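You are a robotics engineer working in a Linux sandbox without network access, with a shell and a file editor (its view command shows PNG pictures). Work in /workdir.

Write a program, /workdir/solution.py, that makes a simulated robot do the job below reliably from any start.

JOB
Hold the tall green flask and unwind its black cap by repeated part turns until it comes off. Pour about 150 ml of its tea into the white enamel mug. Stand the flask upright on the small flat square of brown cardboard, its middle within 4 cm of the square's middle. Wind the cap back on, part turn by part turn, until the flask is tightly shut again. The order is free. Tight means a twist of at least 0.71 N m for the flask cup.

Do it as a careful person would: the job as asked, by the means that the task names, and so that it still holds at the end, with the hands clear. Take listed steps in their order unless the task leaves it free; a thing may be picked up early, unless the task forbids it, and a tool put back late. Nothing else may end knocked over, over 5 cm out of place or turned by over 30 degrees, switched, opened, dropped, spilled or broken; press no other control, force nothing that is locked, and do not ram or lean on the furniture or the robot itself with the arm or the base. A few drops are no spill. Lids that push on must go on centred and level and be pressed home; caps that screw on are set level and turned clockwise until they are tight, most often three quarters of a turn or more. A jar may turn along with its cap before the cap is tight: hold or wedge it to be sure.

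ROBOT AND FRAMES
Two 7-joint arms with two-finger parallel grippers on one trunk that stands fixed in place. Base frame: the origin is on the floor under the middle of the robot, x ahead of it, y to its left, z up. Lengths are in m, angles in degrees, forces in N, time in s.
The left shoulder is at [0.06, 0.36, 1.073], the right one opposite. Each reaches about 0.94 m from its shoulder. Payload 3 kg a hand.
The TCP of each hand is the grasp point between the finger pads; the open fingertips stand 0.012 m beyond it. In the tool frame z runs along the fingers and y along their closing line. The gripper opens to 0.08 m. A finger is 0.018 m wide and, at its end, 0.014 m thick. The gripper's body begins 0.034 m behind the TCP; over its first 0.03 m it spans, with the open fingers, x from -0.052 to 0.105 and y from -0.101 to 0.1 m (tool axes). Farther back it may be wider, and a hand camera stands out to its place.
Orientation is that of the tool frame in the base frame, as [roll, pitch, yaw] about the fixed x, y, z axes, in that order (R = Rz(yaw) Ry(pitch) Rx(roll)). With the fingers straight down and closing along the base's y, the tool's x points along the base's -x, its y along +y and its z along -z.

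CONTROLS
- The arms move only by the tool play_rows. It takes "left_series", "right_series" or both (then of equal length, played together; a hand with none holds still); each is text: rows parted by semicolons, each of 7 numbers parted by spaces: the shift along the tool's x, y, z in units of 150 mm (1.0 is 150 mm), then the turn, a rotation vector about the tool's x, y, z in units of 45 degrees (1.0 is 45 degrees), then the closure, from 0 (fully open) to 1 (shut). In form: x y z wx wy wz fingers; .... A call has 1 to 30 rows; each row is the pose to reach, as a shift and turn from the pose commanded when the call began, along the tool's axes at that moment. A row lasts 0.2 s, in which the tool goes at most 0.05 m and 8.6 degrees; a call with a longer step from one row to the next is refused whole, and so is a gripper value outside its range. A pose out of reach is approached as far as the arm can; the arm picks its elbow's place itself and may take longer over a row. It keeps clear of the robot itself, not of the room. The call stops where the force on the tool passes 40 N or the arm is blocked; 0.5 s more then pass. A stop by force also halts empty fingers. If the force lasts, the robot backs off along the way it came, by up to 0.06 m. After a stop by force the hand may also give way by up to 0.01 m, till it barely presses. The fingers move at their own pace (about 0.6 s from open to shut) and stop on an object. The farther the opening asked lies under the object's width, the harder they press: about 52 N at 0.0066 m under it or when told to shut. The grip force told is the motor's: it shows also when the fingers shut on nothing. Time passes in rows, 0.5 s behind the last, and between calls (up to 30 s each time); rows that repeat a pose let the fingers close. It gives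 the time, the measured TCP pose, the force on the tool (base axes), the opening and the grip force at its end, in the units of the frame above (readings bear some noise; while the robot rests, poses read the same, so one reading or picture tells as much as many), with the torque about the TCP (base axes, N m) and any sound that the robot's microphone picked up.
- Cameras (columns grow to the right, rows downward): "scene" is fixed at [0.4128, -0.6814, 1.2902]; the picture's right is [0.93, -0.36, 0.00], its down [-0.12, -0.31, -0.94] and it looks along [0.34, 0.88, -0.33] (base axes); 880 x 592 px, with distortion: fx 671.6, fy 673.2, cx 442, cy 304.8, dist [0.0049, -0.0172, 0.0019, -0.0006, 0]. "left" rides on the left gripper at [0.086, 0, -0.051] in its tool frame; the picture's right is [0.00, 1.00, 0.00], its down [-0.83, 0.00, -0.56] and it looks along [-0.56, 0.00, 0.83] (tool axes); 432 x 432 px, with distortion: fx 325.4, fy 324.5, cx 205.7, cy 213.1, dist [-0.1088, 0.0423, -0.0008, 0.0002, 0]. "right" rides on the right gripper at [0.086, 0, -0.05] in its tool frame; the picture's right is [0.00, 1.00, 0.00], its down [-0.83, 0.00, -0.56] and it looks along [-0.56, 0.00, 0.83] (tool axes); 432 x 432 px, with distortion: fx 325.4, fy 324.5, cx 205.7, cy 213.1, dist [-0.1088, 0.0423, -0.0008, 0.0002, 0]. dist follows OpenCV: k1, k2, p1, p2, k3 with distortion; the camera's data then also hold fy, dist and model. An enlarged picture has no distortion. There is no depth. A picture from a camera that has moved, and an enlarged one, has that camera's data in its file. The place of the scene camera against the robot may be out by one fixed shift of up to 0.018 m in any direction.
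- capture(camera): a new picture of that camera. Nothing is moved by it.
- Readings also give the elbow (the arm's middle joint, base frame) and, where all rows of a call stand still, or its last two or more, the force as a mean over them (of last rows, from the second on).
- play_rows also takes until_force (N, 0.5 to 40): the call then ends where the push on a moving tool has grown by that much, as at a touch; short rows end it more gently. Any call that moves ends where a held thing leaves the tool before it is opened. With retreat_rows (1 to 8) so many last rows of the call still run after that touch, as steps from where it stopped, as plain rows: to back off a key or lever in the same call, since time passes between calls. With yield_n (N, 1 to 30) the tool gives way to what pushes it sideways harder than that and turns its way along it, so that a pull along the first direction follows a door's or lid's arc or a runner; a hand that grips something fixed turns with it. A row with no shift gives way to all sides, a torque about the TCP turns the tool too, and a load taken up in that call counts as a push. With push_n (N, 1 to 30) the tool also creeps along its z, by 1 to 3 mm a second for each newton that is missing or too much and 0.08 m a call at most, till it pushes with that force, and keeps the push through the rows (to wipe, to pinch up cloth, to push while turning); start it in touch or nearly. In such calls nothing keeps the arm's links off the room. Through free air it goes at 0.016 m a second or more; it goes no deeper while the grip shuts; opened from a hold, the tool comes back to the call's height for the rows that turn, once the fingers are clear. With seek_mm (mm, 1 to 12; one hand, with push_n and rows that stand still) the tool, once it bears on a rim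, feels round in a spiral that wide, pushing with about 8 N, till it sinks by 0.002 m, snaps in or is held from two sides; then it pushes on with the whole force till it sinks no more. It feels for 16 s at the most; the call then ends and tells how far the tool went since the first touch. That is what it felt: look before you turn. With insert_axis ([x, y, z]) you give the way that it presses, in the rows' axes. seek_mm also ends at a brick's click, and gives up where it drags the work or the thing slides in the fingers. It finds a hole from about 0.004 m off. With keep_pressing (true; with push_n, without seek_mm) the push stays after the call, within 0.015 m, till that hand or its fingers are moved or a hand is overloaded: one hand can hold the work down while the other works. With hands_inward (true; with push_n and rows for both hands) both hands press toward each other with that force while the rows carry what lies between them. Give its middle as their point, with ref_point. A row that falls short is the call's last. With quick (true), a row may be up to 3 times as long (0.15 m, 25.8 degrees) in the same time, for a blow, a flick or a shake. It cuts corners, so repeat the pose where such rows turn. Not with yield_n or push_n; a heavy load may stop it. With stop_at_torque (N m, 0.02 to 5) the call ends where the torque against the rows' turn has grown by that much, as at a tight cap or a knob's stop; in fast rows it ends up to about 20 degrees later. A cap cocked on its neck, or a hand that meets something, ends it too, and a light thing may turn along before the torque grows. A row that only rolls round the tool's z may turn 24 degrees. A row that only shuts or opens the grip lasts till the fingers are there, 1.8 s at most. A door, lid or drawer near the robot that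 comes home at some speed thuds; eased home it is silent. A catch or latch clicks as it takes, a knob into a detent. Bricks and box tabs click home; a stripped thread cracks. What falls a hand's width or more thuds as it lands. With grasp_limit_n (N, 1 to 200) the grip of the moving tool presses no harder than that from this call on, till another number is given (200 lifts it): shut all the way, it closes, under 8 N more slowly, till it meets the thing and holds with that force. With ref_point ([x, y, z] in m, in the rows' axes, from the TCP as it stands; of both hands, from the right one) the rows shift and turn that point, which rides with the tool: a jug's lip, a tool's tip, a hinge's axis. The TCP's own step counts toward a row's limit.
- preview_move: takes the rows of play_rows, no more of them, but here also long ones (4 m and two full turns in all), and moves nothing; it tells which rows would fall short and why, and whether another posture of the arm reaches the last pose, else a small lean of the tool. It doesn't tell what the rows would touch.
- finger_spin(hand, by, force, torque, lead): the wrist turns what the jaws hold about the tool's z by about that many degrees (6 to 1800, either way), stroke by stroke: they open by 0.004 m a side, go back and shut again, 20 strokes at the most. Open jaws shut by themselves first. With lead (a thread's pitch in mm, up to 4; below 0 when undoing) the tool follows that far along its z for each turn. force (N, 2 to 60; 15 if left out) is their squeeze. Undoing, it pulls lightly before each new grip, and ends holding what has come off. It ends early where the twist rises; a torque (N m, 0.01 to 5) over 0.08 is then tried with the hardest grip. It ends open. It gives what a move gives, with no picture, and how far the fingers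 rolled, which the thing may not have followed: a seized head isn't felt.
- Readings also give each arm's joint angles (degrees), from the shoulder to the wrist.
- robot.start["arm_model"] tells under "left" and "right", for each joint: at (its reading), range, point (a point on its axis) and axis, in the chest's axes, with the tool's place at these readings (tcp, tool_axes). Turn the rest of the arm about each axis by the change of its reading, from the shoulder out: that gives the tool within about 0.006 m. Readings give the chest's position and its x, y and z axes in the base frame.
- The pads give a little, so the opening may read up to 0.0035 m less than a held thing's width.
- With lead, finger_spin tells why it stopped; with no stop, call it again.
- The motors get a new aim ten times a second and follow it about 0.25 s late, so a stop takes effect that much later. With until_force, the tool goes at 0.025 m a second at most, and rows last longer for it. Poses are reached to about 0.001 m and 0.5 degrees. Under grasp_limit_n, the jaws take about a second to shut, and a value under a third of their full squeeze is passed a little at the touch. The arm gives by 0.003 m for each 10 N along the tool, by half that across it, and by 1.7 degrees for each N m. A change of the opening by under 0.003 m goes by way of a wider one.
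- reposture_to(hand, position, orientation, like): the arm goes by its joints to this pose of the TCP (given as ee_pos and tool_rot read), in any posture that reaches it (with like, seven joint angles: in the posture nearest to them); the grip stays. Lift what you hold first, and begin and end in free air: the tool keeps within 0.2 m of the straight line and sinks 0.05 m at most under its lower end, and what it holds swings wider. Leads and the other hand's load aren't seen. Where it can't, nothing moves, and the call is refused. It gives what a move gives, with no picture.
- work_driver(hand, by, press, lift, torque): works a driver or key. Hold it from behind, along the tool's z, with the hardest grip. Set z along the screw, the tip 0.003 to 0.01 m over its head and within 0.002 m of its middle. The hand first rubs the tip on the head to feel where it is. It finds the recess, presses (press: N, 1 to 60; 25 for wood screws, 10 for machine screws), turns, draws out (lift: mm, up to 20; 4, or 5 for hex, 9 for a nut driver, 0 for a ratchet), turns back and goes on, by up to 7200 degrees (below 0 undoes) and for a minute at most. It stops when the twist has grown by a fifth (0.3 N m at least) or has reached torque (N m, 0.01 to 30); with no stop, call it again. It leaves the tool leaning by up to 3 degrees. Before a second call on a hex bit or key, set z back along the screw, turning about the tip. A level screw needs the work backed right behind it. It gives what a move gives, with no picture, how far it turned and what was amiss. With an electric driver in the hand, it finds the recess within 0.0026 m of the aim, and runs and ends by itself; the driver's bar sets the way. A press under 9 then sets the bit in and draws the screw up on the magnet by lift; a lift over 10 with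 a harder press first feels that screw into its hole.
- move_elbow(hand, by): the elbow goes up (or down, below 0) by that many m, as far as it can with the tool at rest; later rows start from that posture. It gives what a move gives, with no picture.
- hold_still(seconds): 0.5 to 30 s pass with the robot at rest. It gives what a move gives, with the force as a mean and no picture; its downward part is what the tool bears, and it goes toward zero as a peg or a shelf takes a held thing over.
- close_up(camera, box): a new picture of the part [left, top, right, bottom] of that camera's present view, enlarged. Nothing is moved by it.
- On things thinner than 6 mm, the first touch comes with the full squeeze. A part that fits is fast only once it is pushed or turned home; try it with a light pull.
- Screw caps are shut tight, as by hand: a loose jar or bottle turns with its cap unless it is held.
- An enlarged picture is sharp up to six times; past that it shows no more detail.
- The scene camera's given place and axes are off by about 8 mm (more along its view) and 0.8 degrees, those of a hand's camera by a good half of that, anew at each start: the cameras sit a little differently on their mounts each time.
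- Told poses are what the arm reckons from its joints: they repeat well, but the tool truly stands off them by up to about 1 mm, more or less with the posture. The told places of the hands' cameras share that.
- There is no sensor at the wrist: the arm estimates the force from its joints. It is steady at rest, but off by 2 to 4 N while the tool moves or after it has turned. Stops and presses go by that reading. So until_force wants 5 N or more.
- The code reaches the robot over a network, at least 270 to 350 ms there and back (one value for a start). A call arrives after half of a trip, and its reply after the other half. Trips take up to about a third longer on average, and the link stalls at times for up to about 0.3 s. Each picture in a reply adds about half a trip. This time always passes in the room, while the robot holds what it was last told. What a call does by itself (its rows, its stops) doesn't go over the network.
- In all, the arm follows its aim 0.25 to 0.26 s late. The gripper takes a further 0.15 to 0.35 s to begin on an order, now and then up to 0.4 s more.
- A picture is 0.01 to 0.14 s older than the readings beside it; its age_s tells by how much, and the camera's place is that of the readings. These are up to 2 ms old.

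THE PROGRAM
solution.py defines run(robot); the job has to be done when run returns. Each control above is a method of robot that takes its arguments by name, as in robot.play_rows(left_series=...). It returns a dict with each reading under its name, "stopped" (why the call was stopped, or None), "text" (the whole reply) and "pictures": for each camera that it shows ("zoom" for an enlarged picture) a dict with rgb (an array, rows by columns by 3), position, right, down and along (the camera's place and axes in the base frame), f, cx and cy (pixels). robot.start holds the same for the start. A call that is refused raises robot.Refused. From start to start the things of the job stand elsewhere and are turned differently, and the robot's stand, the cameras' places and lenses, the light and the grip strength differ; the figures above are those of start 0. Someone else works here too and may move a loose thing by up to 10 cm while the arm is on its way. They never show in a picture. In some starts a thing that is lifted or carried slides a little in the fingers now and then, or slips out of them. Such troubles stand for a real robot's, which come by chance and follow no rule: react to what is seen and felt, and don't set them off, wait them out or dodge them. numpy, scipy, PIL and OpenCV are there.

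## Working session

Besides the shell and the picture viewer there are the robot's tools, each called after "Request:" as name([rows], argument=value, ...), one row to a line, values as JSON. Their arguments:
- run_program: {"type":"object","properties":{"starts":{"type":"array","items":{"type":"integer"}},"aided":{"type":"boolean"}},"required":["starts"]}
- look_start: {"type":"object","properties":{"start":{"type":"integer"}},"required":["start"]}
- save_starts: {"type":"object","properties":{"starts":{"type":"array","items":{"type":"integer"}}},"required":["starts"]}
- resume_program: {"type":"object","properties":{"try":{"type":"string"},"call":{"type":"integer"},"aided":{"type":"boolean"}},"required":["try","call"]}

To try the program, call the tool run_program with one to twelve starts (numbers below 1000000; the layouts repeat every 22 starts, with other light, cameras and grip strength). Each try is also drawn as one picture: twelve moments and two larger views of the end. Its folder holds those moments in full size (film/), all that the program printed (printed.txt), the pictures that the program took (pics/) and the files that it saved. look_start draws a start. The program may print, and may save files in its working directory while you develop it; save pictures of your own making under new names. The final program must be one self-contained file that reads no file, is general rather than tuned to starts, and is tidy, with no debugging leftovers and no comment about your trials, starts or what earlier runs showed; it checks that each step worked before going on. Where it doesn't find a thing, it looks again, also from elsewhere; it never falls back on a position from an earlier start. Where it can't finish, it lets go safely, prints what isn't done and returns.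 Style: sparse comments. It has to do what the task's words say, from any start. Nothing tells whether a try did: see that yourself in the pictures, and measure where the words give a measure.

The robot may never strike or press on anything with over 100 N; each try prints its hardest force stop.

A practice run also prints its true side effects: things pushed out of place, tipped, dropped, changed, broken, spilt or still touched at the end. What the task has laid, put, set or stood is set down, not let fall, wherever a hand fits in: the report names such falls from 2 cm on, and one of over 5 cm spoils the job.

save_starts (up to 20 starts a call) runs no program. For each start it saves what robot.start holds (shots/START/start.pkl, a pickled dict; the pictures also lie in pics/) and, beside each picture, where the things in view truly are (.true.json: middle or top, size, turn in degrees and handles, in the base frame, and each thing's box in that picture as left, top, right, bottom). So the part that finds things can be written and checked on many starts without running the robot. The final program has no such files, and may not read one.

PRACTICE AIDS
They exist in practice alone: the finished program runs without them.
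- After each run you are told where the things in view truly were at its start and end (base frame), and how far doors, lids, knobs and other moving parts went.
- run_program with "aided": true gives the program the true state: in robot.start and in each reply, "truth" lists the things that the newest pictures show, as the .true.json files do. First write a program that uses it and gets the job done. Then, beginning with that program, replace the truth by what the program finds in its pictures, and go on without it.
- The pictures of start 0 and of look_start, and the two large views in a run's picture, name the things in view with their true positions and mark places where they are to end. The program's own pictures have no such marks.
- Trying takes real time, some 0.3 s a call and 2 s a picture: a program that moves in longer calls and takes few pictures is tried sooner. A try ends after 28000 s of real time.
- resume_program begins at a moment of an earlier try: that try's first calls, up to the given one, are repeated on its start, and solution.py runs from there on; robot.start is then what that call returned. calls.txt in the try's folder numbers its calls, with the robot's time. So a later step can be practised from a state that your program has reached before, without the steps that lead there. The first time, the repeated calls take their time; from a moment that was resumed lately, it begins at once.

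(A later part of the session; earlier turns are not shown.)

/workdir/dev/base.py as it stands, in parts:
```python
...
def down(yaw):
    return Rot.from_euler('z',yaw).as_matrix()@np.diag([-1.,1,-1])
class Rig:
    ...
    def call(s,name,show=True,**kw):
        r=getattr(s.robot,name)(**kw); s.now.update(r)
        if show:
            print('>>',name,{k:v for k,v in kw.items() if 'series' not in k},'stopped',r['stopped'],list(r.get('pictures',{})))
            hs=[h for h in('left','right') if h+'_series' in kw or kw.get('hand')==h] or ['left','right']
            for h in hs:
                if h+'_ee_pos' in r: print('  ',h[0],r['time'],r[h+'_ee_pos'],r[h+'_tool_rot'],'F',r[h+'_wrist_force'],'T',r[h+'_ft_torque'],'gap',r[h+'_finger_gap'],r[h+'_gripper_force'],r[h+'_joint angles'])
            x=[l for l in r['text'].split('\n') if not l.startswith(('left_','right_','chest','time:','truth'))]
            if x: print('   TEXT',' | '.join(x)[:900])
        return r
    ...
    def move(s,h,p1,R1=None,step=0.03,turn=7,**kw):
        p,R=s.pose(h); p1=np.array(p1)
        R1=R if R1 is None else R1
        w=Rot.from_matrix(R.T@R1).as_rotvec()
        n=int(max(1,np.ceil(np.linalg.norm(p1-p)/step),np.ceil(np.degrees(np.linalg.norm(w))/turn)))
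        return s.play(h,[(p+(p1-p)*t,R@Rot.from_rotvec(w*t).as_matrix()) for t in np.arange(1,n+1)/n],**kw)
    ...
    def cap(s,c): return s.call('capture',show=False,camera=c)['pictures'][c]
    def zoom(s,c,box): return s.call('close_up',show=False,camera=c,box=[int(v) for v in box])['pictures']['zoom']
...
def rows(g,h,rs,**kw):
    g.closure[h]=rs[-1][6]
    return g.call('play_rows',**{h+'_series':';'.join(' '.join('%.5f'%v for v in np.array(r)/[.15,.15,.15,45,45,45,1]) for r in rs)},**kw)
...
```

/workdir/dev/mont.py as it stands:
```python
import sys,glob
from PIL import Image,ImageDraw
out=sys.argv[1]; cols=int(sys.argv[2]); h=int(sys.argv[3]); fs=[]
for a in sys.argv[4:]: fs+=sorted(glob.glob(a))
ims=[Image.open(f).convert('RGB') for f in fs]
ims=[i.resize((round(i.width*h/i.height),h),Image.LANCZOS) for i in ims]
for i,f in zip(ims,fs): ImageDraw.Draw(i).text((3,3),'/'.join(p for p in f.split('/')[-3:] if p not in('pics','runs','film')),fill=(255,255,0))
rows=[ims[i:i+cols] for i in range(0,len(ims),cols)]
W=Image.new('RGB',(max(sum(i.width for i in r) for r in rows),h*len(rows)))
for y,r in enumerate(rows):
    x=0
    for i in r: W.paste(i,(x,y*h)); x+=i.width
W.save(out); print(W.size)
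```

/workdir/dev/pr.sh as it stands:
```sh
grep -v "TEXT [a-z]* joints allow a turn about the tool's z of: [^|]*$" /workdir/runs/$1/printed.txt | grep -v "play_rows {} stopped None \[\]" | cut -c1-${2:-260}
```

```bash
cd /workdir; bash dev/pr.sh 009_start1 330| grep -v "^None"| head -34; grep "^None" runs/009_start1/printed.txt | head -1; sed -n 52,84p runs/009_start1/calls.txt | tr '\n' ';'; R=runs/009_start1/pics; python3 dev/mont.py pics/a.png 6 280 $(ls $R/*.png | awk -F/ '$4>"069"' | grep -v scene)
```

```text
0.6305891667614344
   l 91.9 [0.6317, 0.0059, 1.1496] [-179.8, 0.1, 104.9] F [-2.4, -3.5, 0.6] T [0.25, -0.63, -0.15] gap 0.0731 53.3 [7.8, 24.2, 31.2, 77.5, -12.2, 81.8, -36.6]
>> reposture_to {'hand': 'left', 'position': [0.758975239758758, 0.04125080693218345, 1.096444793287449], 'orientation': [142.0562641916336, 0.5903046547495159, 16.238998533829886], 'like': [7.8, 24.2, 31.2, 77.5, -12.2, 81.8, -36.6]} stopped None []
   l 95.0 [0.759, 0.0416, 1.0958] [142.0, 0.4, 16.6] F [-4.6, -1.7, 1.8] T [-0.07, -0.87, -0.05] gap 0.0731 52.5 [-32.2, 74.0, 91.7, 81.4, -57.4, 59.5, -117.5]
   r 97.3 [0.6316, -0.1187, 0.9631] [-167.0, -89.6, 52.1] F [-0.8, 0.8, -7.9] T [0.04, -0.23, -0.19] gap 0.0729 52.7 [-5.0, 22.4, 14.4, 128.1, 117.4, 69.5, 23.7]
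   r 99.0 [0.7095, -0.0698, 0.9632] [-9.8, -89.6, -115.3] F [-1.0, -0.7, -7.5] T [-0.14, -0.18, 0.01] gap 0.0729 52.4 [0.4, 31.3, 16.7, 113.5, 131.4, 58.5, 20.0]
   r 101.8 [0.7105, -0.069, 0.9186] [-90.2, -10.7, -35.0] F [-2.3, -0.8, -5.9] T [-0.37, -0.24, -0.17] gap 0.0729 53.0 [-9.0, 39.4, 26.9, 110.8, 128.2, 55.5, 92.7]
   r 103.1 [0.7099, -0.0693, 0.918] [-89.8, -5.5, -35.2] F [-1.5, -1.2, -5.3] T [-0.16, -0.09, -0.08] gap 0.0729 52.7 [-9.9, 39.8, 27.7, 110.9, 128.2, 55.7, 97.3]
   r 107.0 [0.7113, -0.0688, 0.9176] [-90.1, -4.5, -34.7] F [-2.1, -0.7, -5.7] T [-0.02, -0.16, -0.23] gap 0.0729 52.9 [-9.9, 40.0, 27.7, 110.4, 127.5, 55.3, 98.8]
   r 111.5 [0.7095, -0.0689, 0.9173] [-89.9, -3.0, -35.3] F [-1.7, -1.4, -5.0] T [-0.17, -0.2, 0.0] gap 0.0729 52.6 [-10.1, 39.9, 28.1, 110.9, 128.3, 55.4, 99.5]
   r 118.4 [0.7102, -0.0697, 0.9617] [-101.3, -89.0, -23.3] F [-0.1, -0.2, -5.7] T [0.0, -0.14, 0.08] gap 0.0729 52.6 [-0.7, 31.6, 17.9, 113.0, 130.2, 57.4, 21.2]
   r 120.8 [0.6302, -0.1171, 0.9602] [-178.9, -90.0, 63.8] F [-0.4, -0.1, -5.4] T [0.05, -0.22, -0.01] gap 0.0729 52.5 [-6.6, 23.0, 16.3, 128.2, 117.6, 69.2, 22.7]
>> play_rows {'until_force': 8} stopped stopped in row 1 (right hand): the force on the tool changed by as much as was asked; the commanded pose now lies on the row's line, as far along as the tool got []
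   r 122.6 [0.6309, -0.1189, 0.9495] [-104.2, -89.7, -10.9] F [-0.8, 1.3, -4.2] T [0.05, -0.08, -0.18] gap 0.0729 52.9 [-6.7, 24.6, 16.0, 127.7, 117.4, 69.8, 22.0]
   TEXT right joints allow a turn about the tool's z of: [100.0, -230.0] | stopped in row 1 (right hand): the force on the tool changed by as much as was asked; the commanded pose now lies on the row's line, as far along as the tool got
   r 123.6 [0.6312, -0.1188, 0.9496] [174.3, -89.5, 71.1] F [-1.1, 1.0, -4.9] T [-0.01, 0.07, -0.22] gap 0.0729 52.6 [-6.6, 24.5, 15.9, 127.5, 116.6, 69.4, 22.2]
>> reposture_to {'hand': 'left', 'position': [0.6327, -0.014599999999999988, 1.1493], 'orientation': [-179.79999999999998, 0.0, 104.90000000000002], 'like': [27.2, 45.2, 26.9, 44.0, -18.6, 93.8, -29.4]} stopped stopped (right hand): the force on the tool passed its limit at 45 N (the readings are from after the stop); the comman
   l 126.7 [0.6669, -0.1044, 1.0556] [157.9, -0.5, 48.9] F [0.0, -2.5, 3.0] T [0.22, -0.6, -0.13] gap 0.0731 52.7 [2.6, 37.1, 44.6, 86.0, -33.0, 46.6, -76.4]
   TEXT stops so far: 1, the hardest at 45 N | stopped (right hand): the force on the tool passed its limit at 45 N (the readings are from after the stop); the commanded pose is now the measured one
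   l 129.6 [0.6338, -0.1129, 1.1138] [-179.6, -0.4, 104.7] F [-2.7, -1.4, 1.3] T [-0.1, -0.71, -0.22] gap 0.0731 52.9 [22.4, 44.7, 33.4, 51.0, -22.7, 90.0, -27.6]
   TEXT left joints allow a turn about the tool's z of: [190.0, -150.0] | stops so far: 1, the hardest at 45 N
>> play_rows {'until_force': 8} stopped stopped in row 3 (left hand): the force on the tool changed by as much as was asked; the commanded pose now lies on the row's line, as far along as the tool got []
   l 132.0 [0.6344, -0.1128, 1.1026] [-179.8, 0.0, 104.7] F [1.8, -0.5, 0.9] T [0.12, 0.31, -0.01] gap 0.0731 52.6 [21.3, 43.9, 33.5, 54.5, -22.3, 87.1, -27.2]
   TEXT left joints allow a turn about the tool's z of: [190.0, -150.0] | stops so far: 1, the hardest at 45 N | stopped in row 3 (left hand): the force on the tool changed by as much as was asked; the commanded pose now lies on the row's line, as far along as the tool got
   TRUE {'name': 'vacuum flask', 'centre': [0.629, -0.122, 0.93], 'yaw': 173.0, 'tilt': 10, 'foot_top_z': [0.797, 1.063]}
   TRUE {'name': 'flask cup', 'centre': [0.634, -0.112, 1.093], 'yaw': -64.0, 'tilt': 4, 'foot_top_z': [1.057, 1.129]}
>> play_rows {'push_n': 5, 'stop_at_torque': 0.4} stopped None []
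   l 134.3 [0.6333, -0.1131, 1.1017] [-179.6, 0.5, 24.6] F [-0.8, -3.0, 6.5] T [0.14, 0.03, -0.2] gap 0.0731 52.8 [17.4, 46.7, 42.7, 53.4, -29.2, 89.3, -105.0]
   TEXT left joints allow a turn about the tool's z of: [110.0, -230.0] | stops so far: 1, the hardest at 45 N
   TRUE {'name': 'flask cup', 'centre': [0.635, -0.112, 1.092], 'yaw': -144.0, 'tilt': 3, 'foot_top_z': [1.056, 1.128]}
   l 138.9 [0.6339, -0.1131, 1.0999] [-179.5, -0.5, 105.0] F [0.1, -2.2, -0.2] T [0.14, 0.06, -0.11] gap 0.0 39.9 [23.2, 43.7, 30.3, 53.8, -20.2, 87.5, -27.7]
   TEXT left joints allow a turn about the tool's z of: [190.0, -150.0] | heard: thud | stops so far: 1, the hardest at 45 N
>> play_rows {'push_n': 5, 'stop_at_torque': 0.4} stopped None []
   l 140.9 [0.6345, -0.1123, 1.091] [-179.8, 0.3, 24.5] F [-0.6, -0.6, 2.2] T [0.1, -0.02, -0.13] gap 0.0 40.2 [17.5, 45.5, 40.2, 56.2, -27.3, 86.6, -105.4]
None 3.00 times; it has an f, cx and cy of its own
52 91.9 s play_rows;53 95.0 s reposture_to;54 95.4 s capture;55 95.9 s close_up;56 97.3 s play_rows;57 99.0 s play_rows;58 101.8 s play_rows;59 103.1 s play_rows;60 103.5 s close_up;61 104.0 s close_up;62 104.5 s close_up;63 105.0 s close_up;64 105.6 s close_up;65 107.0 s play_rows;66 107.3 s close_up;67 107.9 s close_up;68 108.4 s close_up;69 109.0 s close_up;70 109.5 s close_up;71 110.0 s close_up;72 111.5 s play_rows;73 111.9 s close_up;74 112.4 s close_up;75 112.9 s close_up;76 113.5 s close_up;77 114.0 s close_up;78 114.5 s close_up;79 115.0 s close_up;80 118.4 s play_rows;81 118.7 s close_up;82 120.8 s play_rows;83 122.6 s play_rows;84 123.6 s play_rows;(1680, 1120)
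```

View /workdir/pics/a.png

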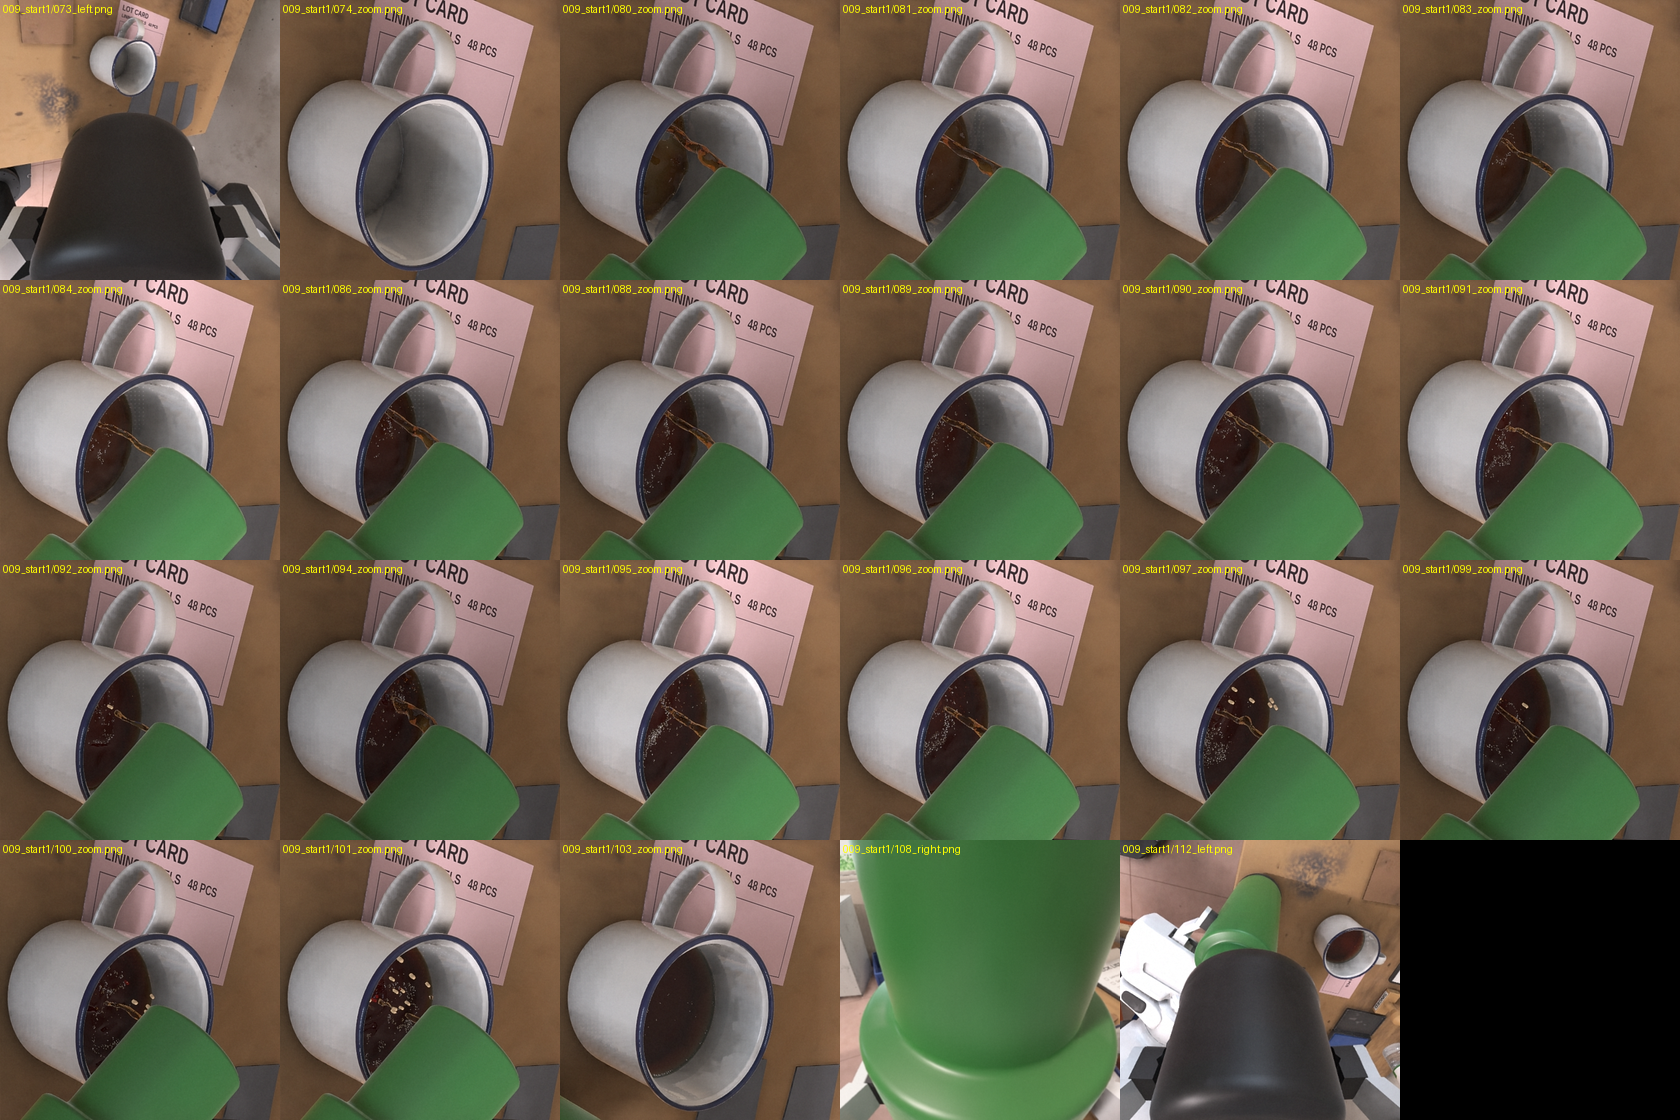

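```bash
cd /workdir/dev && python3 - <<'E'
s=open('base.py').read()
s=s.replace("r=getattr(s.robot,name)(**kw); s.now.update(r)","import time;t0=time.time();r=getattr(s.robot,name)(**kw); s.now.update(r); print('   wall %s %.1f'%(name,time.time()-t0),[(t['centre'],t['yaw'],t['tilt']) for t in r.get('truth') or [] if t['name'] in('flask cup','vacuum flask')])")
open('base.py','w').write(s)
E
cat > e6.py <<'E'
def run(robot):
    g=Rig(robot)
    g.cap('scene');g.cap('left');g.zoom('left',[100,0,300,200])
    g.move('left',[0.635,-0.1125,1.112],down(np.radians(-70)),step=0.045)
    g.move('left',[0.635,-0.1125,1.038],step=0.01,until_force=8)
    for i in range(8):
        r=rows(g,'left',[[0,0,0,0,0,a*15,1] for a in range(1,7)],push_n=5,stop_at_torque=0.4,grasp_limit_n=18)
        if r['stopped']: break
        rows(g,'left',[[0,0,0,0,0,0,0]]+[[0,0,0,0,0,-a*22.5,0] for a in range(1,5)]+[[0,0,0,0,0,-90,1]],grasp_limit_n=200)
    rows(g,'left',[[0,0,0,0,0,0,0]]+[[0,0,0,0,0,-20,0]]+[[0,0,0,0,0,-20,1]],grasp_limit_n=200)
    rows(g,'left',[[0,0,0,0,0,a*1.5,1] for a in range(1,25)],stop_at_torque=1.0)
    for i in range(3):
        r=rows(g,'left',[[0,0,0,0,0,2,1]]*2)
    print(' '*3000)
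E
cat base.py e6.py > ../solution.py
```

```text
(no output)
```

Request:
resume_program(try="006_start1", call=51, aided=true)

```text
start 1: the program ran to its end; ended at 140 s after 21 calls; force stops 0; side effects: flask is still touched; flask/cap is still touched; picture: runs/010_start1/film.png
truly, at the start (base frame, m): vacuum flask middle [0.633, -0.114, 0.926], turned 175.0 degrees; enamel mug middle [0.813, -0.135, 0.841], turned 0.0 degrees; cardboard scrap middle [0.858, -0.018, 0.802], turned 8.0 degrees; flask cup middle [0.633, -0.114, 1.032], turned 175.0 degrees
truly, at the end (base frame, m): vacuum flask middle [0.635, -0.114, 0.926], turned 164.0 degrees; enamel mug middle [0.813, -0.135, 0.841], turned 0.0 degrees; cardboard scrap middle [0.858, -0.018, 0.802], turned 8.0 degrees; flask cup middle [0.635, -0.114, 1.032], turned -154.0 degrees; grey tongue panel middle [0.699, -0.24, 0.801], its own corners [[0.77, -0.266, 0.801], [0.77, -0.214, 0.801], [0.641, -0.206, 0.801], [0.641, -0.274, 0.801]], 100% lying open; grey tongue panel middle [0.7, -0.335, 0.801], its own corners [[0.772, -0.354, 0.801], [0.767, -0.302, 0.801], [0.638, -0.308, 0.801], [0.645, -0.375, 0.801]], 100% lying open; lot card middle [0.86, -0.2, 0.8], turned -90.0 degrees; open plastic bag middle [0.777, 0.167, 0.824]; grey tongue panel middle [0.7, -0.43, 0.801], its own corners [[0.774, -0.441, 0.801], [0.763, -0.39, 0.801], [0.635, -0.41, 0.801], [0.649, -0.475, 0.801]], 100% lying open; middle top drawer middle [0.784, 0.04, 0.664], slid to 0.0 (shut 0.0, open 0.33); rubber stamp middle [0.98, -0.245, 0.839], turned -90.0 degrees; right top drawer middle [0.785, -0.38, 0.664], slid to 0.0 (shut 0.0, open 0.33); ink pad middle [0.96, -0.36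, 0.808], turned 0.0 degrees
truly, parts that move: middle top drawer slides from 0 (shut) to 330 (open) mm: 0 at the start, 0 to 0 on the way, 0 at the end; right top drawer slides from 0 (shut) to 330 (open) mm: 0 at the start, 0 to 0 on the way, 0 at the end
```

```bash
cd /workdir; bash dev/pr.sh 010_start1 250 | sed 's/ \[[^]]*\]$//;' | grep -v "stopped None" | head -60; grep wall runs/010_start1/printed.txt
```

```text
   wall capture 2.4 [([0.633, -0.114, 0.926], 175.0, 0), ([0.633, -0.114, 1.13], -64.0, 0)]
   wall capture 2.2 [([0.633, -0.114, 0.926], 175.0, 0), ([0.633, -0.114, 1.13], -64.0, 0)]
   wall close_up 2.2 [([0.633, -0.114, 0.926], 175.0, 0), ([0.633, -0.114, 1.13], -64.0, 0)]
   wall play_rows 3.8 [([0.633, -0.114, 0.926], 175.0, 0), ([0.635, -0.111, 1.103], -59.0, 1)]
   l 93.3 [0.6354, -0.1117, 1.1123] [179.9, -0.3, 110.1] F [-1.0, -2.1, 2.6] T [-0.12, -0.49, -0.26] gap 0.0731 53.3
   wall play_rows 5.6 [([0.633, -0.114, 0.926], 175.0, 0), ([0.635, -0.112, 1.086], -59.0, 0)]
>> play_rows {'until_force': 8} stopped stopped in row 4 (left hand): the force on the tool changed by as much as was asked; the commanded pose now lies on the row's line, as far along as the tool got
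   l 95.4 [0.6354, -0.1123, 1.0958] [179.9, 0.0, 110.0] F [-0.7, -0.1, -0.9] T [0.03, -0.1, 0.05] gap 0.0731 53.2
   TEXT left joints allow a turn about the tool's z of: [190.0, -150.0] | stopped in row 4 (left hand): the force on the tool changed by as much as was asked; the commanded pose now lies on the row's line, as far along as the tool got
   wall play_rows 7.3 [([0.633, -0.114, 0.927], 175.0, 0), ([0.635, -0.113, 1.078], -149.0, 1)]
   l 97.5 [0.6348, -0.1128, 1.0878] [-179.9, 0.2, 19.9] F [-4.5, -4.3, -1.2] T [0.22, -0.12, -0.05] gap 0.0735 17.1
   wall play_rows 10.0 [([0.633, -0.114, 0.926], 175.0, 0), ([0.633, -0.114, 1.036], -149.0, 0)]
   l 101.2 [0.6354, -0.1126, 1.0881] [179.9, -0.2, 110.4] F [-1.9, -0.5, -1.5] T [0.18, -0.18, 0.07] gap 0.0 41.1
   wall play_rows 4.8 [([0.633, -0.114, 0.927], 175.0, 0), ([0.632, -0.114, 1.036], -154.0, 0)]
   l 103.2 [0.6354, -0.1124, 1.0812] [179.9, -0.4, 19.9] F [0.4, -1.2, 4.6] T [-0.01, -0.26, 0.02] gap 0.0 40.9
   wall play_rows 11.1 [([0.634, -0.114, 0.927], 175.0, 0), ([0.634, -0.114, 1.036], -154.0, 0)]
   l 107.9 [0.6341, -0.113, 1.0792] [180.0, -0.1, 110.0] F [-3.9, -0.4, -1.2] T [0.02, 0.04, 0.03] gap 0.0666 52.4
   wall play_rows 6.1 [([0.634, -0.114, 0.927], 175.0, 0), ([0.634, -0.114, 1.035], 117.0, 0)]
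   l 110.0 [0.6346, -0.1136, 1.0782] [179.8, -0.2, 20.4] F [-6.7, -1.3, 5.3] T [0.03, -0.36, -0.09] gap 0.0673 20.4
   wall play_rows 11.1 [([0.634, -0.114, 0.927], 175.0, 0), ([0.634, -0.114, 1.035], 117.0, 0)]
   l 114.5 [0.6342, -0.1132, 1.0752] [180.0, -0.1, 110.1] F [-2.4, 0.2, -0.7] T [0.13, 0.06, 0.1] gap 0.0666 52.4
   wall play_rows 6.2 [([0.633, -0.114, 0.927], 175.0, 0), ([0.633, -0.114, 1.034], 27.0, 0)]
   l 116.6 [0.6342, -0.1138, 1.0741] [179.7, -0.1, 20.2] F [-2.9, -3.2, 3.1] T [0.26, -0.25, 0.05] gap 0.0673 20.0
   wall play_rows 10.4 [([0.634, -0.114, 0.927], 175.0, 0), ([0.634, -0.114, 1.034], 27.0, 0)]
   l 120.6 [0.6341, -0.1135, 1.0713] [-179.8, -0.1, 109.9] F [-4.1, 0.8, 0.9] T [-0.21, 0.3, -0.02] gap 0.0671 52.9
   wall play_rows 5.9 [([0.633, -0.113, 0.927], 175.0, 0), ([0.634, -0.113, 1.033], -63.0, 0)]
   l 122.7 [0.6339, -0.1129, 1.0704] [179.7, 0.1, 20.2] F [-5.1, -2.2, 4.9] T [0.23, -0.12, -0.05] gap 0.0676 18.5
   wall play_rows 8.6 [([0.634, -0.114, 0.927], 175.0, 0), ([0.634, -0.114, 1.033], -62.0, 0)]
   l 126.9 [0.6338, -0.113, 1.0668] [-179.7, 0.0, 110.0] F [-4.2, -0.5, -1.7] T [0.18, 0.28, 0.13] gap 0.072 52.5
   wall play_rows 6.6 [([0.633, -0.114, 0.927], 174.0, 0), ([0.633, -0.114, 1.032], -138.0, 0)]
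>> play_rows {'push_n': 5, 'stop_at_torque': 0.4, 'grasp_limit_n': 18} stopped stopped in row 6 (left hand): the torque grew by the amount asked; the commanded pose is now the measured one
   l 129.0 [0.6349, -0.1132, 1.066] [-180.0, -0.1, 36.0] F [-0.6, -0.3, -0.4] T [0.07, -0.29, -0.32] gap 0.0722 11.6
   TEXT left joints allow a turn about the tool's z of: [120.0, -230.0] | stopped in row 6 (left hand): the torque grew by the amount asked; the commanded pose is now the measured one
   wall play_rows 5.6 [([0.633, -0.113, 0.927], 174.0, 0), ([0.634, -0.114, 1.032], -139.0, 0)]
   l 131.7 [0.6342, -0.1129, 1.0656] [-179.9, -0.1, 56.8] F [0.4, -1.3, -1.1] T [0.17, 0.02, 0.02] gap 0.0721 53.3
   wall play_rows 9.8 [([0.634, -0.114, 0.927], 166.0, 0), ([0.634, -0.114, 1.032], -150.0, 0)]
>> play_rows {'stop_at_torque': 1.0} stopped stopped in row 9 (left hand): the torque grew by the amount asked; the commanded pose is now the measured one
   l 135.8 [0.6351, -0.1132, 1.0657] [179.9, 0.1, 45.9] F [-1.8, 2.1, 0.9] T [-0.1, -0.17, -0.05] gap 0.0721 52.1
   TEXT left joints allow a turn about the tool's z of: [130.0, -220.0] | stopped in row 9 (left hand): the torque grew by the amount asked; the commanded pose is now the measured one
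   wall play_rows 4.1 [([0.634, -0.114, 0.926], 166.0, 0), ([0.634, -0.114, 1.032], -151.0, 0)]
   l 137.1 [0.6351, -0.1131, 1.0657] [179.9, 0.1, 45.1] F [-1.2, 0.4, 0.6] T [-0.09, -0.08, 0.29] gap 0.0721 53.2
   wall play_rows 2.8 [([0.635, -0.114, 0.926], 164.0, 0), ([0.635, -0.114, 1.032], -152.0, 0)]
   l 138.4 [0.6355, -0.113, 1.0657] [179.9, 0.1, 44.0] F [-2.0, -1.6, -0.2] T [-0.08, -0.12, 0.99] gap 0.0721 52.9
   wall play_rows 3.3 [([0.635, -0.114, 0.926], 164.0, 0), ([0.635, -0.114, 1.032], -154.0, 0)]
   l 139.7 [0.6356, -0.1131, 1.0656] [179.9, 0.2, 42.2] F [-2.7, -1.2, 0.6] T [-0.06, -0.32, 1.16] gap 0.0721 52.3
                                                                                                                                                                                                                                                          
   wall capture 2.4 [([0.633, -0.114, 0.926], 175.0, 0), ([0.633, -0.114, 1.13], -64.0, 0)]
   wall capture 2.2 [([0.633, -0.114, 0.926], 175.0, 0), ([0.633, -0.114, 1.13], -64.0, 0)]
   wall close_up 2.2 [([0.633, -0.114, 0.926], 175.0, 0), ([0.633, -0.114, 1.13], -64.0, 0)]
   wall play_rows 3.8 [([0.633, -0.114, 0.926], 175.0, 0), ([0.635, -0.111, 1.103], -59.0, 1)]
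   wall play_rows 5.6 [([0.633, -0.114, 0.926], 175.0, 0), ([0.635, -0.112, 1.086], -59.0, 0)]
   wall play_rows 7.3 [([0.633, -0.114, 0.927], 175.0, 0), ([0.635, -0.113, 1.078], -149.0, 1)]
   wall play_rows 10.0 [([0.633, -0.114, 0.926], 175.0, 0), ([0.633, -0.114, 1.036], -149.0, 0)]
   wall play_rows 4.8 [([0.633, -0.114, 0.927], 175.0, 0), ([0.632, -0.114, 1.036], -154.0, 0)]
   wall play_rows 11.1 [([0.634, -0.114, 0.927], 175.0, 0), ([0.634, -0.114, 1.036], -154.0, 0)]
   wall play_rows 6.1 [([0.634, -0.114, 0.927], 175.0, 0), ([0.634, -0.114, 1.035], 117.0, 0)]
   wall play_rows 11.1 [([0.634, -0.114, 0.927], 175.0, 0), ([0.634, -0.114, 1.035], 117.0, 0)]
   wall play_rows 6.2 [([0.633, -0.114, 0.927], 175.0, 0), ([0.633, -0.114, 1.034], 27.0, 0)]
   wall play_rows 10.4 [([0.634, -0.114, 0.927], 175.0, 0), ([0.634, -0.114, 1.034], 27.0, 0)]
   wall play_rows 5.9 [([0.633, -0.113, 0.927], 175.0, 0), ([0.634, -0.113, 1.033], -63.0, 0)]
   wall play_rows 8.6 [([0.634, -0.114, 0.927], 175.0, 0), ([0.634, -0.114, 1.033], -62.0, 0)]
   wall play_rows 6.6 [([0.633, -0.114, 0.927], 174.0, 0), ([0.633, -0.114, 1.032], -138.0, 0)]
   wall play_rows 5.6 [([0.633, -0.113, 0.927], 174.0, 0), ([0.634, -0.114, 1.032], -139.0, 0)]
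   wall play_rows 9.8 [([0.634, -0.114, 0.927], 166.0, 0), ([0.634, -0.114, 1.032], -150.0, 0)]
   wall play_rows 4.1 [([0.634, -0.114, 0.926], 166.0, 0), ([0.634, -0.114, 1.032], -151.0, 0)]
   wall play_rows 2.8 [([0.635, -0.114, 0.926], 164.0, 0), ([0.635, -0.114, 1.032], -152.0, 0)]
   wall play_rows 3.3 [([0.635, -0.114, 0.926], 164.0, 0), ([0.635, -0.114, 1.032], -154.0, 0)]
```

```bash
cd /workdir && python3 -c "
from PIL import Image
W=Image.new('RGB',(1296,3*390))
for i,(s,h) in enumerate([(0,'left'),(3,'left'),(11,'right')]):
    W.paste(Image.open(f'shots/{s}/pics/000_{h}.png').crop((0,302,432,432)).resize((1296,390),Image.BICUBIC).point(lambda v:255*(v/255)**0.7),(0,i*390))
W.save('pics/a.png')
import pickle,numpy as np
from scipy.spatial.transform import Rotation as Rot
for s in [0,1,2,11,30]:
    st=pickle.load(open(f'shots/{s}/start.pkl','rb'))
    for h in ['left','right']:
        p=st['pictures'][h];R=Rot.from_euler('xyz',st[h+'_tool_rot'],degrees=True).as_matrix()
        print(s,h,(R.T@(p['position']-st[h+'_ee_pos'])).round(4),(R.T@p['along']).round(4),p['cx'],p['cy'],p['fy'],p['dist'],st[h+'_finger_gap'])
"
```

```text
0 left [ 0.0859  0.0005 -0.0501] [-5.612e-01 -3.000e-04  8.277e-01] 205.7 213.1 324.5 [-0.1088  0.0423 -0.0008  0.0002  0.    ] 0.0799
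0 right [ 0.086  -0.0003 -0.0509] [-5.620e-01 -8.000e-04  8.272e-01] 205.7 213.1 324.5 [-0.1088  0.0423 -0.0008  0.0002  0.    ] 0.0799
1 left [ 0.0867 -0.     -0.05  ] [-5.618e-01  3.000e-04  8.273e-01] 205.7 213.1 324.5 [-0.1088  0.0423 -0.0008  0.0002  0.    ] 0.0799
1 right [ 0.0859  0.0002 -0.0507] [-5.620e-01  1.000e-04  8.272e-01] 205.7 213.1 324.5 [-0.1088  0.0423 -0.0008  0.0002  0.    ] 0.0799
2 left [ 0.0867 -0.     -0.0497] [-0.5624  0.0016  0.8269] 205.7 213.1 324.5 [-0.1088  0.0423 -0.0008  0.0002  0.    ] 0.08
2 right [ 0.0861  0.0002 -0.0507] [-0.5631  0.0019  0.8264] 205.7 213.1 324.5 [-0.1088  0.0423 -0.0008  0.0002  0.    ] 0.08
11 left [ 0.0871  0.0002 -0.0498] [-5.617e-01  4.000e-04  8.273e-01] 205.7 213.1 324.5 [-0.1088  0.0423 -0.0008  0.0002  0.    ] 0.08
11 right [ 0.0856  0.0003 -0.0508] [-5.614e-01  2.000e-04  8.275e-01] 205.7 213.1 324.5 [-0.1088  0.0423 -0.0008  0.0002  0.    ] 0.08
30 left [ 0.0864  0.001  -0.0497] [-5.613e-01  2.000e-04  8.276e-01] 205.7 213.1 324.5 [-0.1088  0.0423 -0.0008  0.0002  0.    ] 0.08
30 right [ 0.0859 -0.0003 -0.0511] [-5.620e-01  5.000e-04  8.271e-01] 205.7 213.1 324.5 [-0.1088  0.0423 -0.0008  0.0002  0.    ] 0.08
```

View /workdir/pics/a.png

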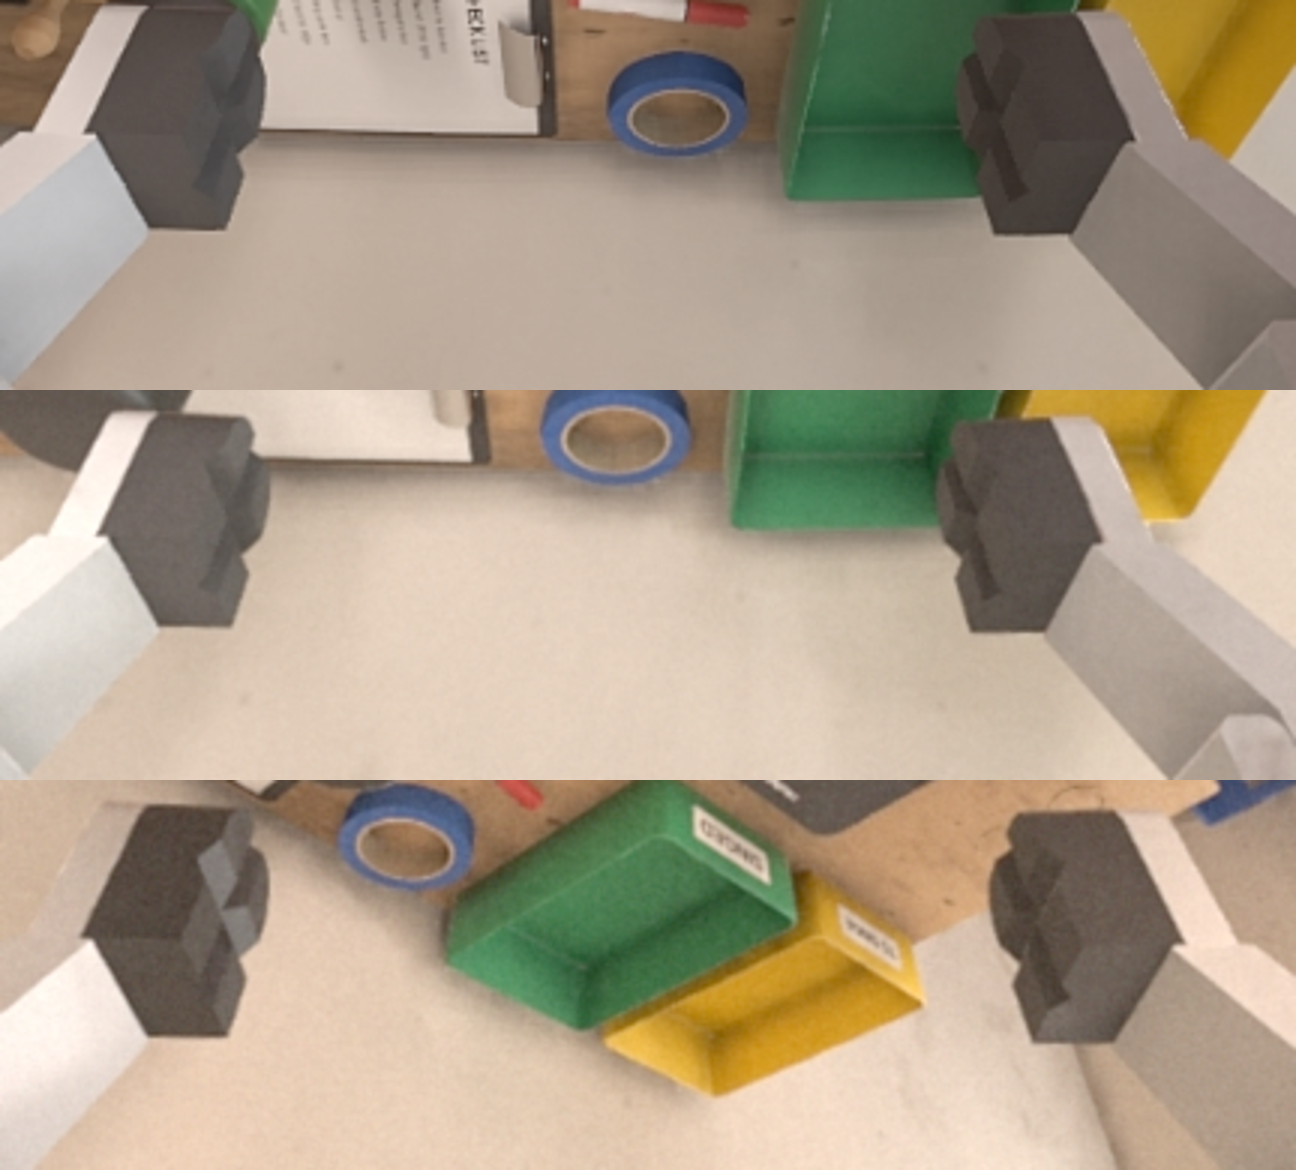

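```bash
cd /workdir/dev && cat > v0.py <<'E'
import cv2
import numpy as np
from scipy import ndimage
from scipy.optimize import least_squares
from scipy.spatial.transform import Rotation

UP = np.array([0.0, 0.0, 1.0])

def unit(v):
    return v / np.linalg.norm(v, axis=-1, keepdims=True)

class View:
    """A picture with its camera, moved by `shift` in the camera's own axes."""

    def __init__(self, picture, shift=(0, 0, 0)):
        self.rgb = picture["rgb"].astype(np.float32)
        self.axes = np.array([picture["right"], picture["down"], picture["along"]], float)
        self.eye = np.array(picture["position"], float) + np.array(shift) @ self.axes
        self.focal = np.array([picture["f"], picture.get("fy") or picture["f"]])
        self.centre = np.array([picture["cx"], picture["cy"]])
        self.dist = np.zeros(5) if picture.get("dist") is None else picture["dist"]
        self.size = np.array(self.rgb.shape[1::-1])
        smooth = cv2.GaussianBlur(self.rgb, (0, 0), 0.7)
        self.log = np.log(smooth + 8)
        self.light = self.log.mean(axis=2)
        self.green = self.log[..., 1] - np.maximum(self.log[..., 0], self.log[..., 2])

    def project(self, points):
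        local = (np.asarray(points) - self.eye) @ self.axes.T
        depth = np.maximum(local[..., 2], 1e-3)
        x, y = np.clip(local[..., 0] / depth, -1.5, 1.5), np.clip(local[..., 1] / depth, -1.5, 1.5)
        k1, k2, p1, p2, k3 = self.dist
        r2 = x * x + y * y
        gain = 1 + r2 * (k1 + r2 * (k2 + r2 * k3))
        bent = np.stack([x * gain + 2 * p1 * x * y + p2 * (r2 + 2 * x * x),
                         y * gain + 2 * p2 * x * y + p1 * (r2 + 2 * y * y)], axis=-1)
        return bent * self.focal + self.centre

    def shows(self, pixels):
        return ((pixels >= 1) & (pixels <= self.size - 2)).all(axis=-1)


def sample(image, pixels):
    where = np.moveaxis(pixels[..., ::-1], -1, 0)
    if image.ndim == 2:
        return ndimage.map_coordinates(image, where, order=1, mode="nearest")
    return np.stack([sample(image[..., c], pixels) for c in range(image.shape[2])], axis=-1)


def fit_outline(view, image, outline, start, spread, reaches, least_drop):
    """Fit outline(values) -> (points, outward directions) to where the image falls off.

    Returns the values and the share of the visible outline that lies on an edge."""
    values = start = np.array(start, float)
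    for reach in reaches:
        points, outward = outline(values)
        pixels = view.project(points)
        normals = unit(view.project(points + 1e-4 * outward) - pixels + 1e-12)
        steps = np.arange(-reach - 2, reach + 2.1, 0.25)
        profile = sample(image, pixels[:, None] + steps[:, None] * normals[:, None])
        drop = profile[:, :-16] - profile[:, 16:]
        slope = profile[:, 4:-12] - profile[:, 12:-4]
        best = slope.argmax(axis=1)
        edges = pixels + steps[8 + best, None] * normals
        visible = view.shows(pixels)
        good = visible & view.shows(edges) & (drop[np.arange(len(best)), best] > least_drop)
        if good.sum() < 8:
            return values, 0.0

        def misses(v):
            return ((view.project(outline(v)[0]) - edges) * normals).sum(axis=1)[good]

        values = least_squares(lambda v: np.r_[misses(v), (v - start) / spread], values,
                               loss="cauchy", f_scale=max(0.7, reach / 6), x_scale=spread).x
    return values, (np.abs(misses(values)) < 1.5).sum() / max(visible.sum(), 20)
E
cat > t_fing.py <<'E'
from v0 import *
import pickle
np.set_printoptions(precision=2,suppress=True,linewidth=200)
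def pad(w=0.00875,outer=0.0476,tip=0.0115,back=-0.005,w2=None):
    P=[];N=[]
    t=np.linspace(0.15,0.85,8)[:,None]
    w2=w if w2 is None else w2
    for s in(-1,1):
        E,A,B,C,D=np.array([[w,s*0.0415,tip],[w,s*outer,tip],[w,s*outer,back],[-w2,s*outer,back],[-w2,s*0.0405,back]])
        for a,b,n in[(E,A,[0,0,1]),(A,B,[0,s,0]),(B,C,[0,s,0]),(C,D,[-1,0,0])]:
            P+=list(a+(b-a)*t);N+=[n]*len(t)
    return np.array(P),np.array(N,float)
data=[]
for s in range(40):
    st=pickle.load(open(f'../shots/{s}/start.pkl','rb'))
    for h in['left','right']:
        data.append((s,h,View(st['pictures'][h]),np.array(st[h+'_ee_pos']),Rotation.from_euler('xyz',st[h+'_tool_rot'],degrees=True).as_matrix()))
def cal(v,p,R,m):
    P,N=pad(*m);P=P@R.T+p;N=N@R.T
    g=np.arange(-0.012,0.0121,0.001)
    sh=np.stack(np.meshgrid(g,g,g*1.5),-1).reshape(-1,3)
    Q=P[::2]-(sh@v.axes)[:,None]
    sc=np.clip(sample(v.light,v.project(Q+0.001*N[::2]))-sample(v.light,v.project(Q-0.001*N[::2])),-0.4,0.4).mean(1)
    return fit_outline(v,-v.light,lambda x:(P-x@v.axes,N),sh[sc.argmax()],0.02,(4,2),0.15)
m=[0.00875,0.0476,0.0115,-0.005,0.00875]
import time
for it in range(2):
    t0=time.time()
    res=[cal(v,p,R,m) for s,h,v,p,R in data]
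    X=np.array([r[0] for r in res])*1000;q=np.array([r[1] for r in res])
    print('time',(time.time()-t0)/80,'mean',X[::2].mean(0),X[1::2].mean(0),'sd',X.std(0),'max',abs(X).max(0),'q',np.sort(q)[:10],q.mean())
    mu=X.mean(0)/1000
    ms=[]
    for (s,h,v,p,R),(x,_) in zip(data,res):
        def o(k):
            P,N=pad(0.00875,*k);return P@R.T+p-(x-mu)@v.axes,N@R.T
        ms.append(fit_outline(v,-v.light,o,m[1:],0.02,(9,3,2),0.15)[0])
    m[1:]=np.median(ms,0);print(np.array(m)*1000,np.std(ms,0)*1000)
print(X[:8])
E
python3 t_fing.py
```

```text
time 0.07813904583454132 mean [0.16 1.23 2.84] [0.03 0.74 2.95] sd [2.68 2.74 5.93] max [ 7.35  8.4  14.17] q [0.38 0.38 0.41 0.45 0.47 0.48 0.5  0.5  0.5  0.5 ] 0.6112267819983491
[ 8.75 49.14  9.69 -5.45  9.48] [0.57 1.14 1.53 1.89]
time 0.07933558523654938 mean [0.14 0.58 0.3 ] [-0.17  0.47  0.55] sd [2.64 2.43 5.76] max [ 6.75  7.47 12.08] q [0.16 0.5  0.5  0.5  0.53 0.55 0.56 0.56 0.58 0.58] 0.7216521438832004
[ 8.75 50.08 10.04 -3.67 11.27] [0.3  0.47 0.97 1.3 ]
[[  0.5    1.39  -7.74]
 [  1.07  -2.56   2.51]
 [  2.45   0.7    3.08]
 [ -4.44  -1.58   3.69]
 [ -0.07   0.64   6.04]
 [ -0.49   2.94   3.53]
 [  1.71  -0.85 -11.  ]
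 [ -4.29  -2.33   3.92]]
```

```bash
cd /workdir/dev && python3 - <<'E'
s=open('t_fing.py').read()
s=s[:s.index('def pad')]+'''
def pad(outer,tip,back,w2,outer2,outer3):
    P=[];N=[];w=0.00875
    t=np.linspace(0.2,0.8,6)[:,None]
    for s in(-1,1):
        E,A,B,C,D=np.array([[w,s*0.0415,tip],[w,s*outer,tip],[w,s*outer2,back],[-w2,s*outer3,back],[-w2,s*0.041,back]])
        for a,b,n in[(E,A,[0,0,1]),(A,B,[0,s,0.8]),(B,C,[-0.8,s,0]),(C,D,[-1,0,0])]:
            P+=list(a+(b-a)*t);N+=[n]*len(t)
    return np.array(P),unit(np.array(N,float))
'''+s[s.index('data=[]'):]
s=s.replace("m=[0.00875,0.0476,0.0115,-0.005,0.00875]","m=np.array([0.050,0.010,-0.0035,0.011,0.05,0.05])").replace("pad(0.00875,*k)","pad(*k)").replace("m[1:]","m[:]").replace("range(2):","range(5):")
s+='''
from PIL import Image
out=[]
for i in list(np.argsort(q)[:3])+[0]:
    s,h,v,p,R=data[i];P,N=pad(*m);u=v.project(P@R.T+p-res[i][0]@v.axes)
    im=cv2.resize(v.rgb[292:].astype(np.uint8),None,fx=3,fy=3,interpolation=cv2.INTER_CUBIC)
    for a in u: cv2.circle(im,(int(round(a[0]*3+1)),int(round((a[1]-292)*3+1))),2,(255,0,0),-1)
    out.append(np.hstack([im[:,:330],im[:,-400:]]))
Image.fromarray(np.vstack([np.hstack(out[:2]),np.hstack(out[2:])])).save('../pics/a.png')
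'''
open('t_fing.py','w').write(s)
E
python3 t_fing.py
```

```text
time 0.06357432305812835 mean [ 0.08 -0.49  0.31] [-0.2  -0.48  0.58] sd [2.63 2.55 5.92] max [ 6.68  6.46 12.07] q [0.52 0.52 0.6  0.62 0.62 0.62 0.62 0.62 0.62 0.64] 0.7589210695963098
[49.82  9.87 -4.51 10.49 49.85 49.7 ] [0.15 0.51 0.3  0.58 0.16 0.36]
time 0.06247873902320862 mean [ 0.04  0.05 -0.12] [-0.21 -0.02  0.13] sd [2.65 2.51 5.85] max [ 6.82  6.94 12.44] q [0.62 0.62 0.62 0.62 0.62 0.65 0.67 0.69 0.69 0.71] 0.8803195238608623
[49.8   9.91 -4.54 10.35 49.85 49.66] [0.14 0.51 0.22 0.5  0.16 0.31]
time 0.06010267436504364 mean [ 0.03  0.02 -0.14] [-0.2  -0.07  0.14] sd [2.64 2.53 5.82] max [ 6.81  6.91 12.38] q [0.6  0.62 0.62 0.62 0.62 0.65 0.71 0.73 0.73 0.74] 0.8789962254699766
[49.78  9.89 -4.56 10.37 49.82 49.64] [0.11 0.5  0.23 0.53 0.12 0.33]
time 0.061340099573135375 mean [ 0.03  0.08 -0.08] [-0.2  -0.02  0.15] sd [2.64 2.5  5.84] max [ 6.8   6.95 12.35] q [0.62 0.62 0.62 0.62 0.65 0.67 0.67 0.69 0.69 0.71] 0.8839661085715086
[49.8   9.91 -4.55 10.36 49.84 49.65] [0.14 0.5  0.2  0.57 0.14 0.34]
time 0.06424246430397033 mean [ 0.03  0.03 -0.14] [-0.2  -0.05  0.17] sd [2.64 2.52 5.81] max [ 6.81  6.92 12.37] q [0.62 0.62 0.62 0.62 0.65 0.69 0.71 0.73 0.73 0.73] 0.8813336623386636
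[49.79  9.89 -4.55 10.39 49.83 49.63] [0.13 0.5  0.23 0.57 0.13 0.32]
[[  0.42   0.88  -8.15]
 [  1.05  -3.25   1.85]
 [  2.19   0.74   3.37]
 [ -4.42  -2.26   3.35]
 [ -0.34  -0.36   5.63]
 [ -0.35   2.32   2.97]
 [  1.43  -1.36 -11.73]
 [ -4.54  -2.65   3.72]]
```

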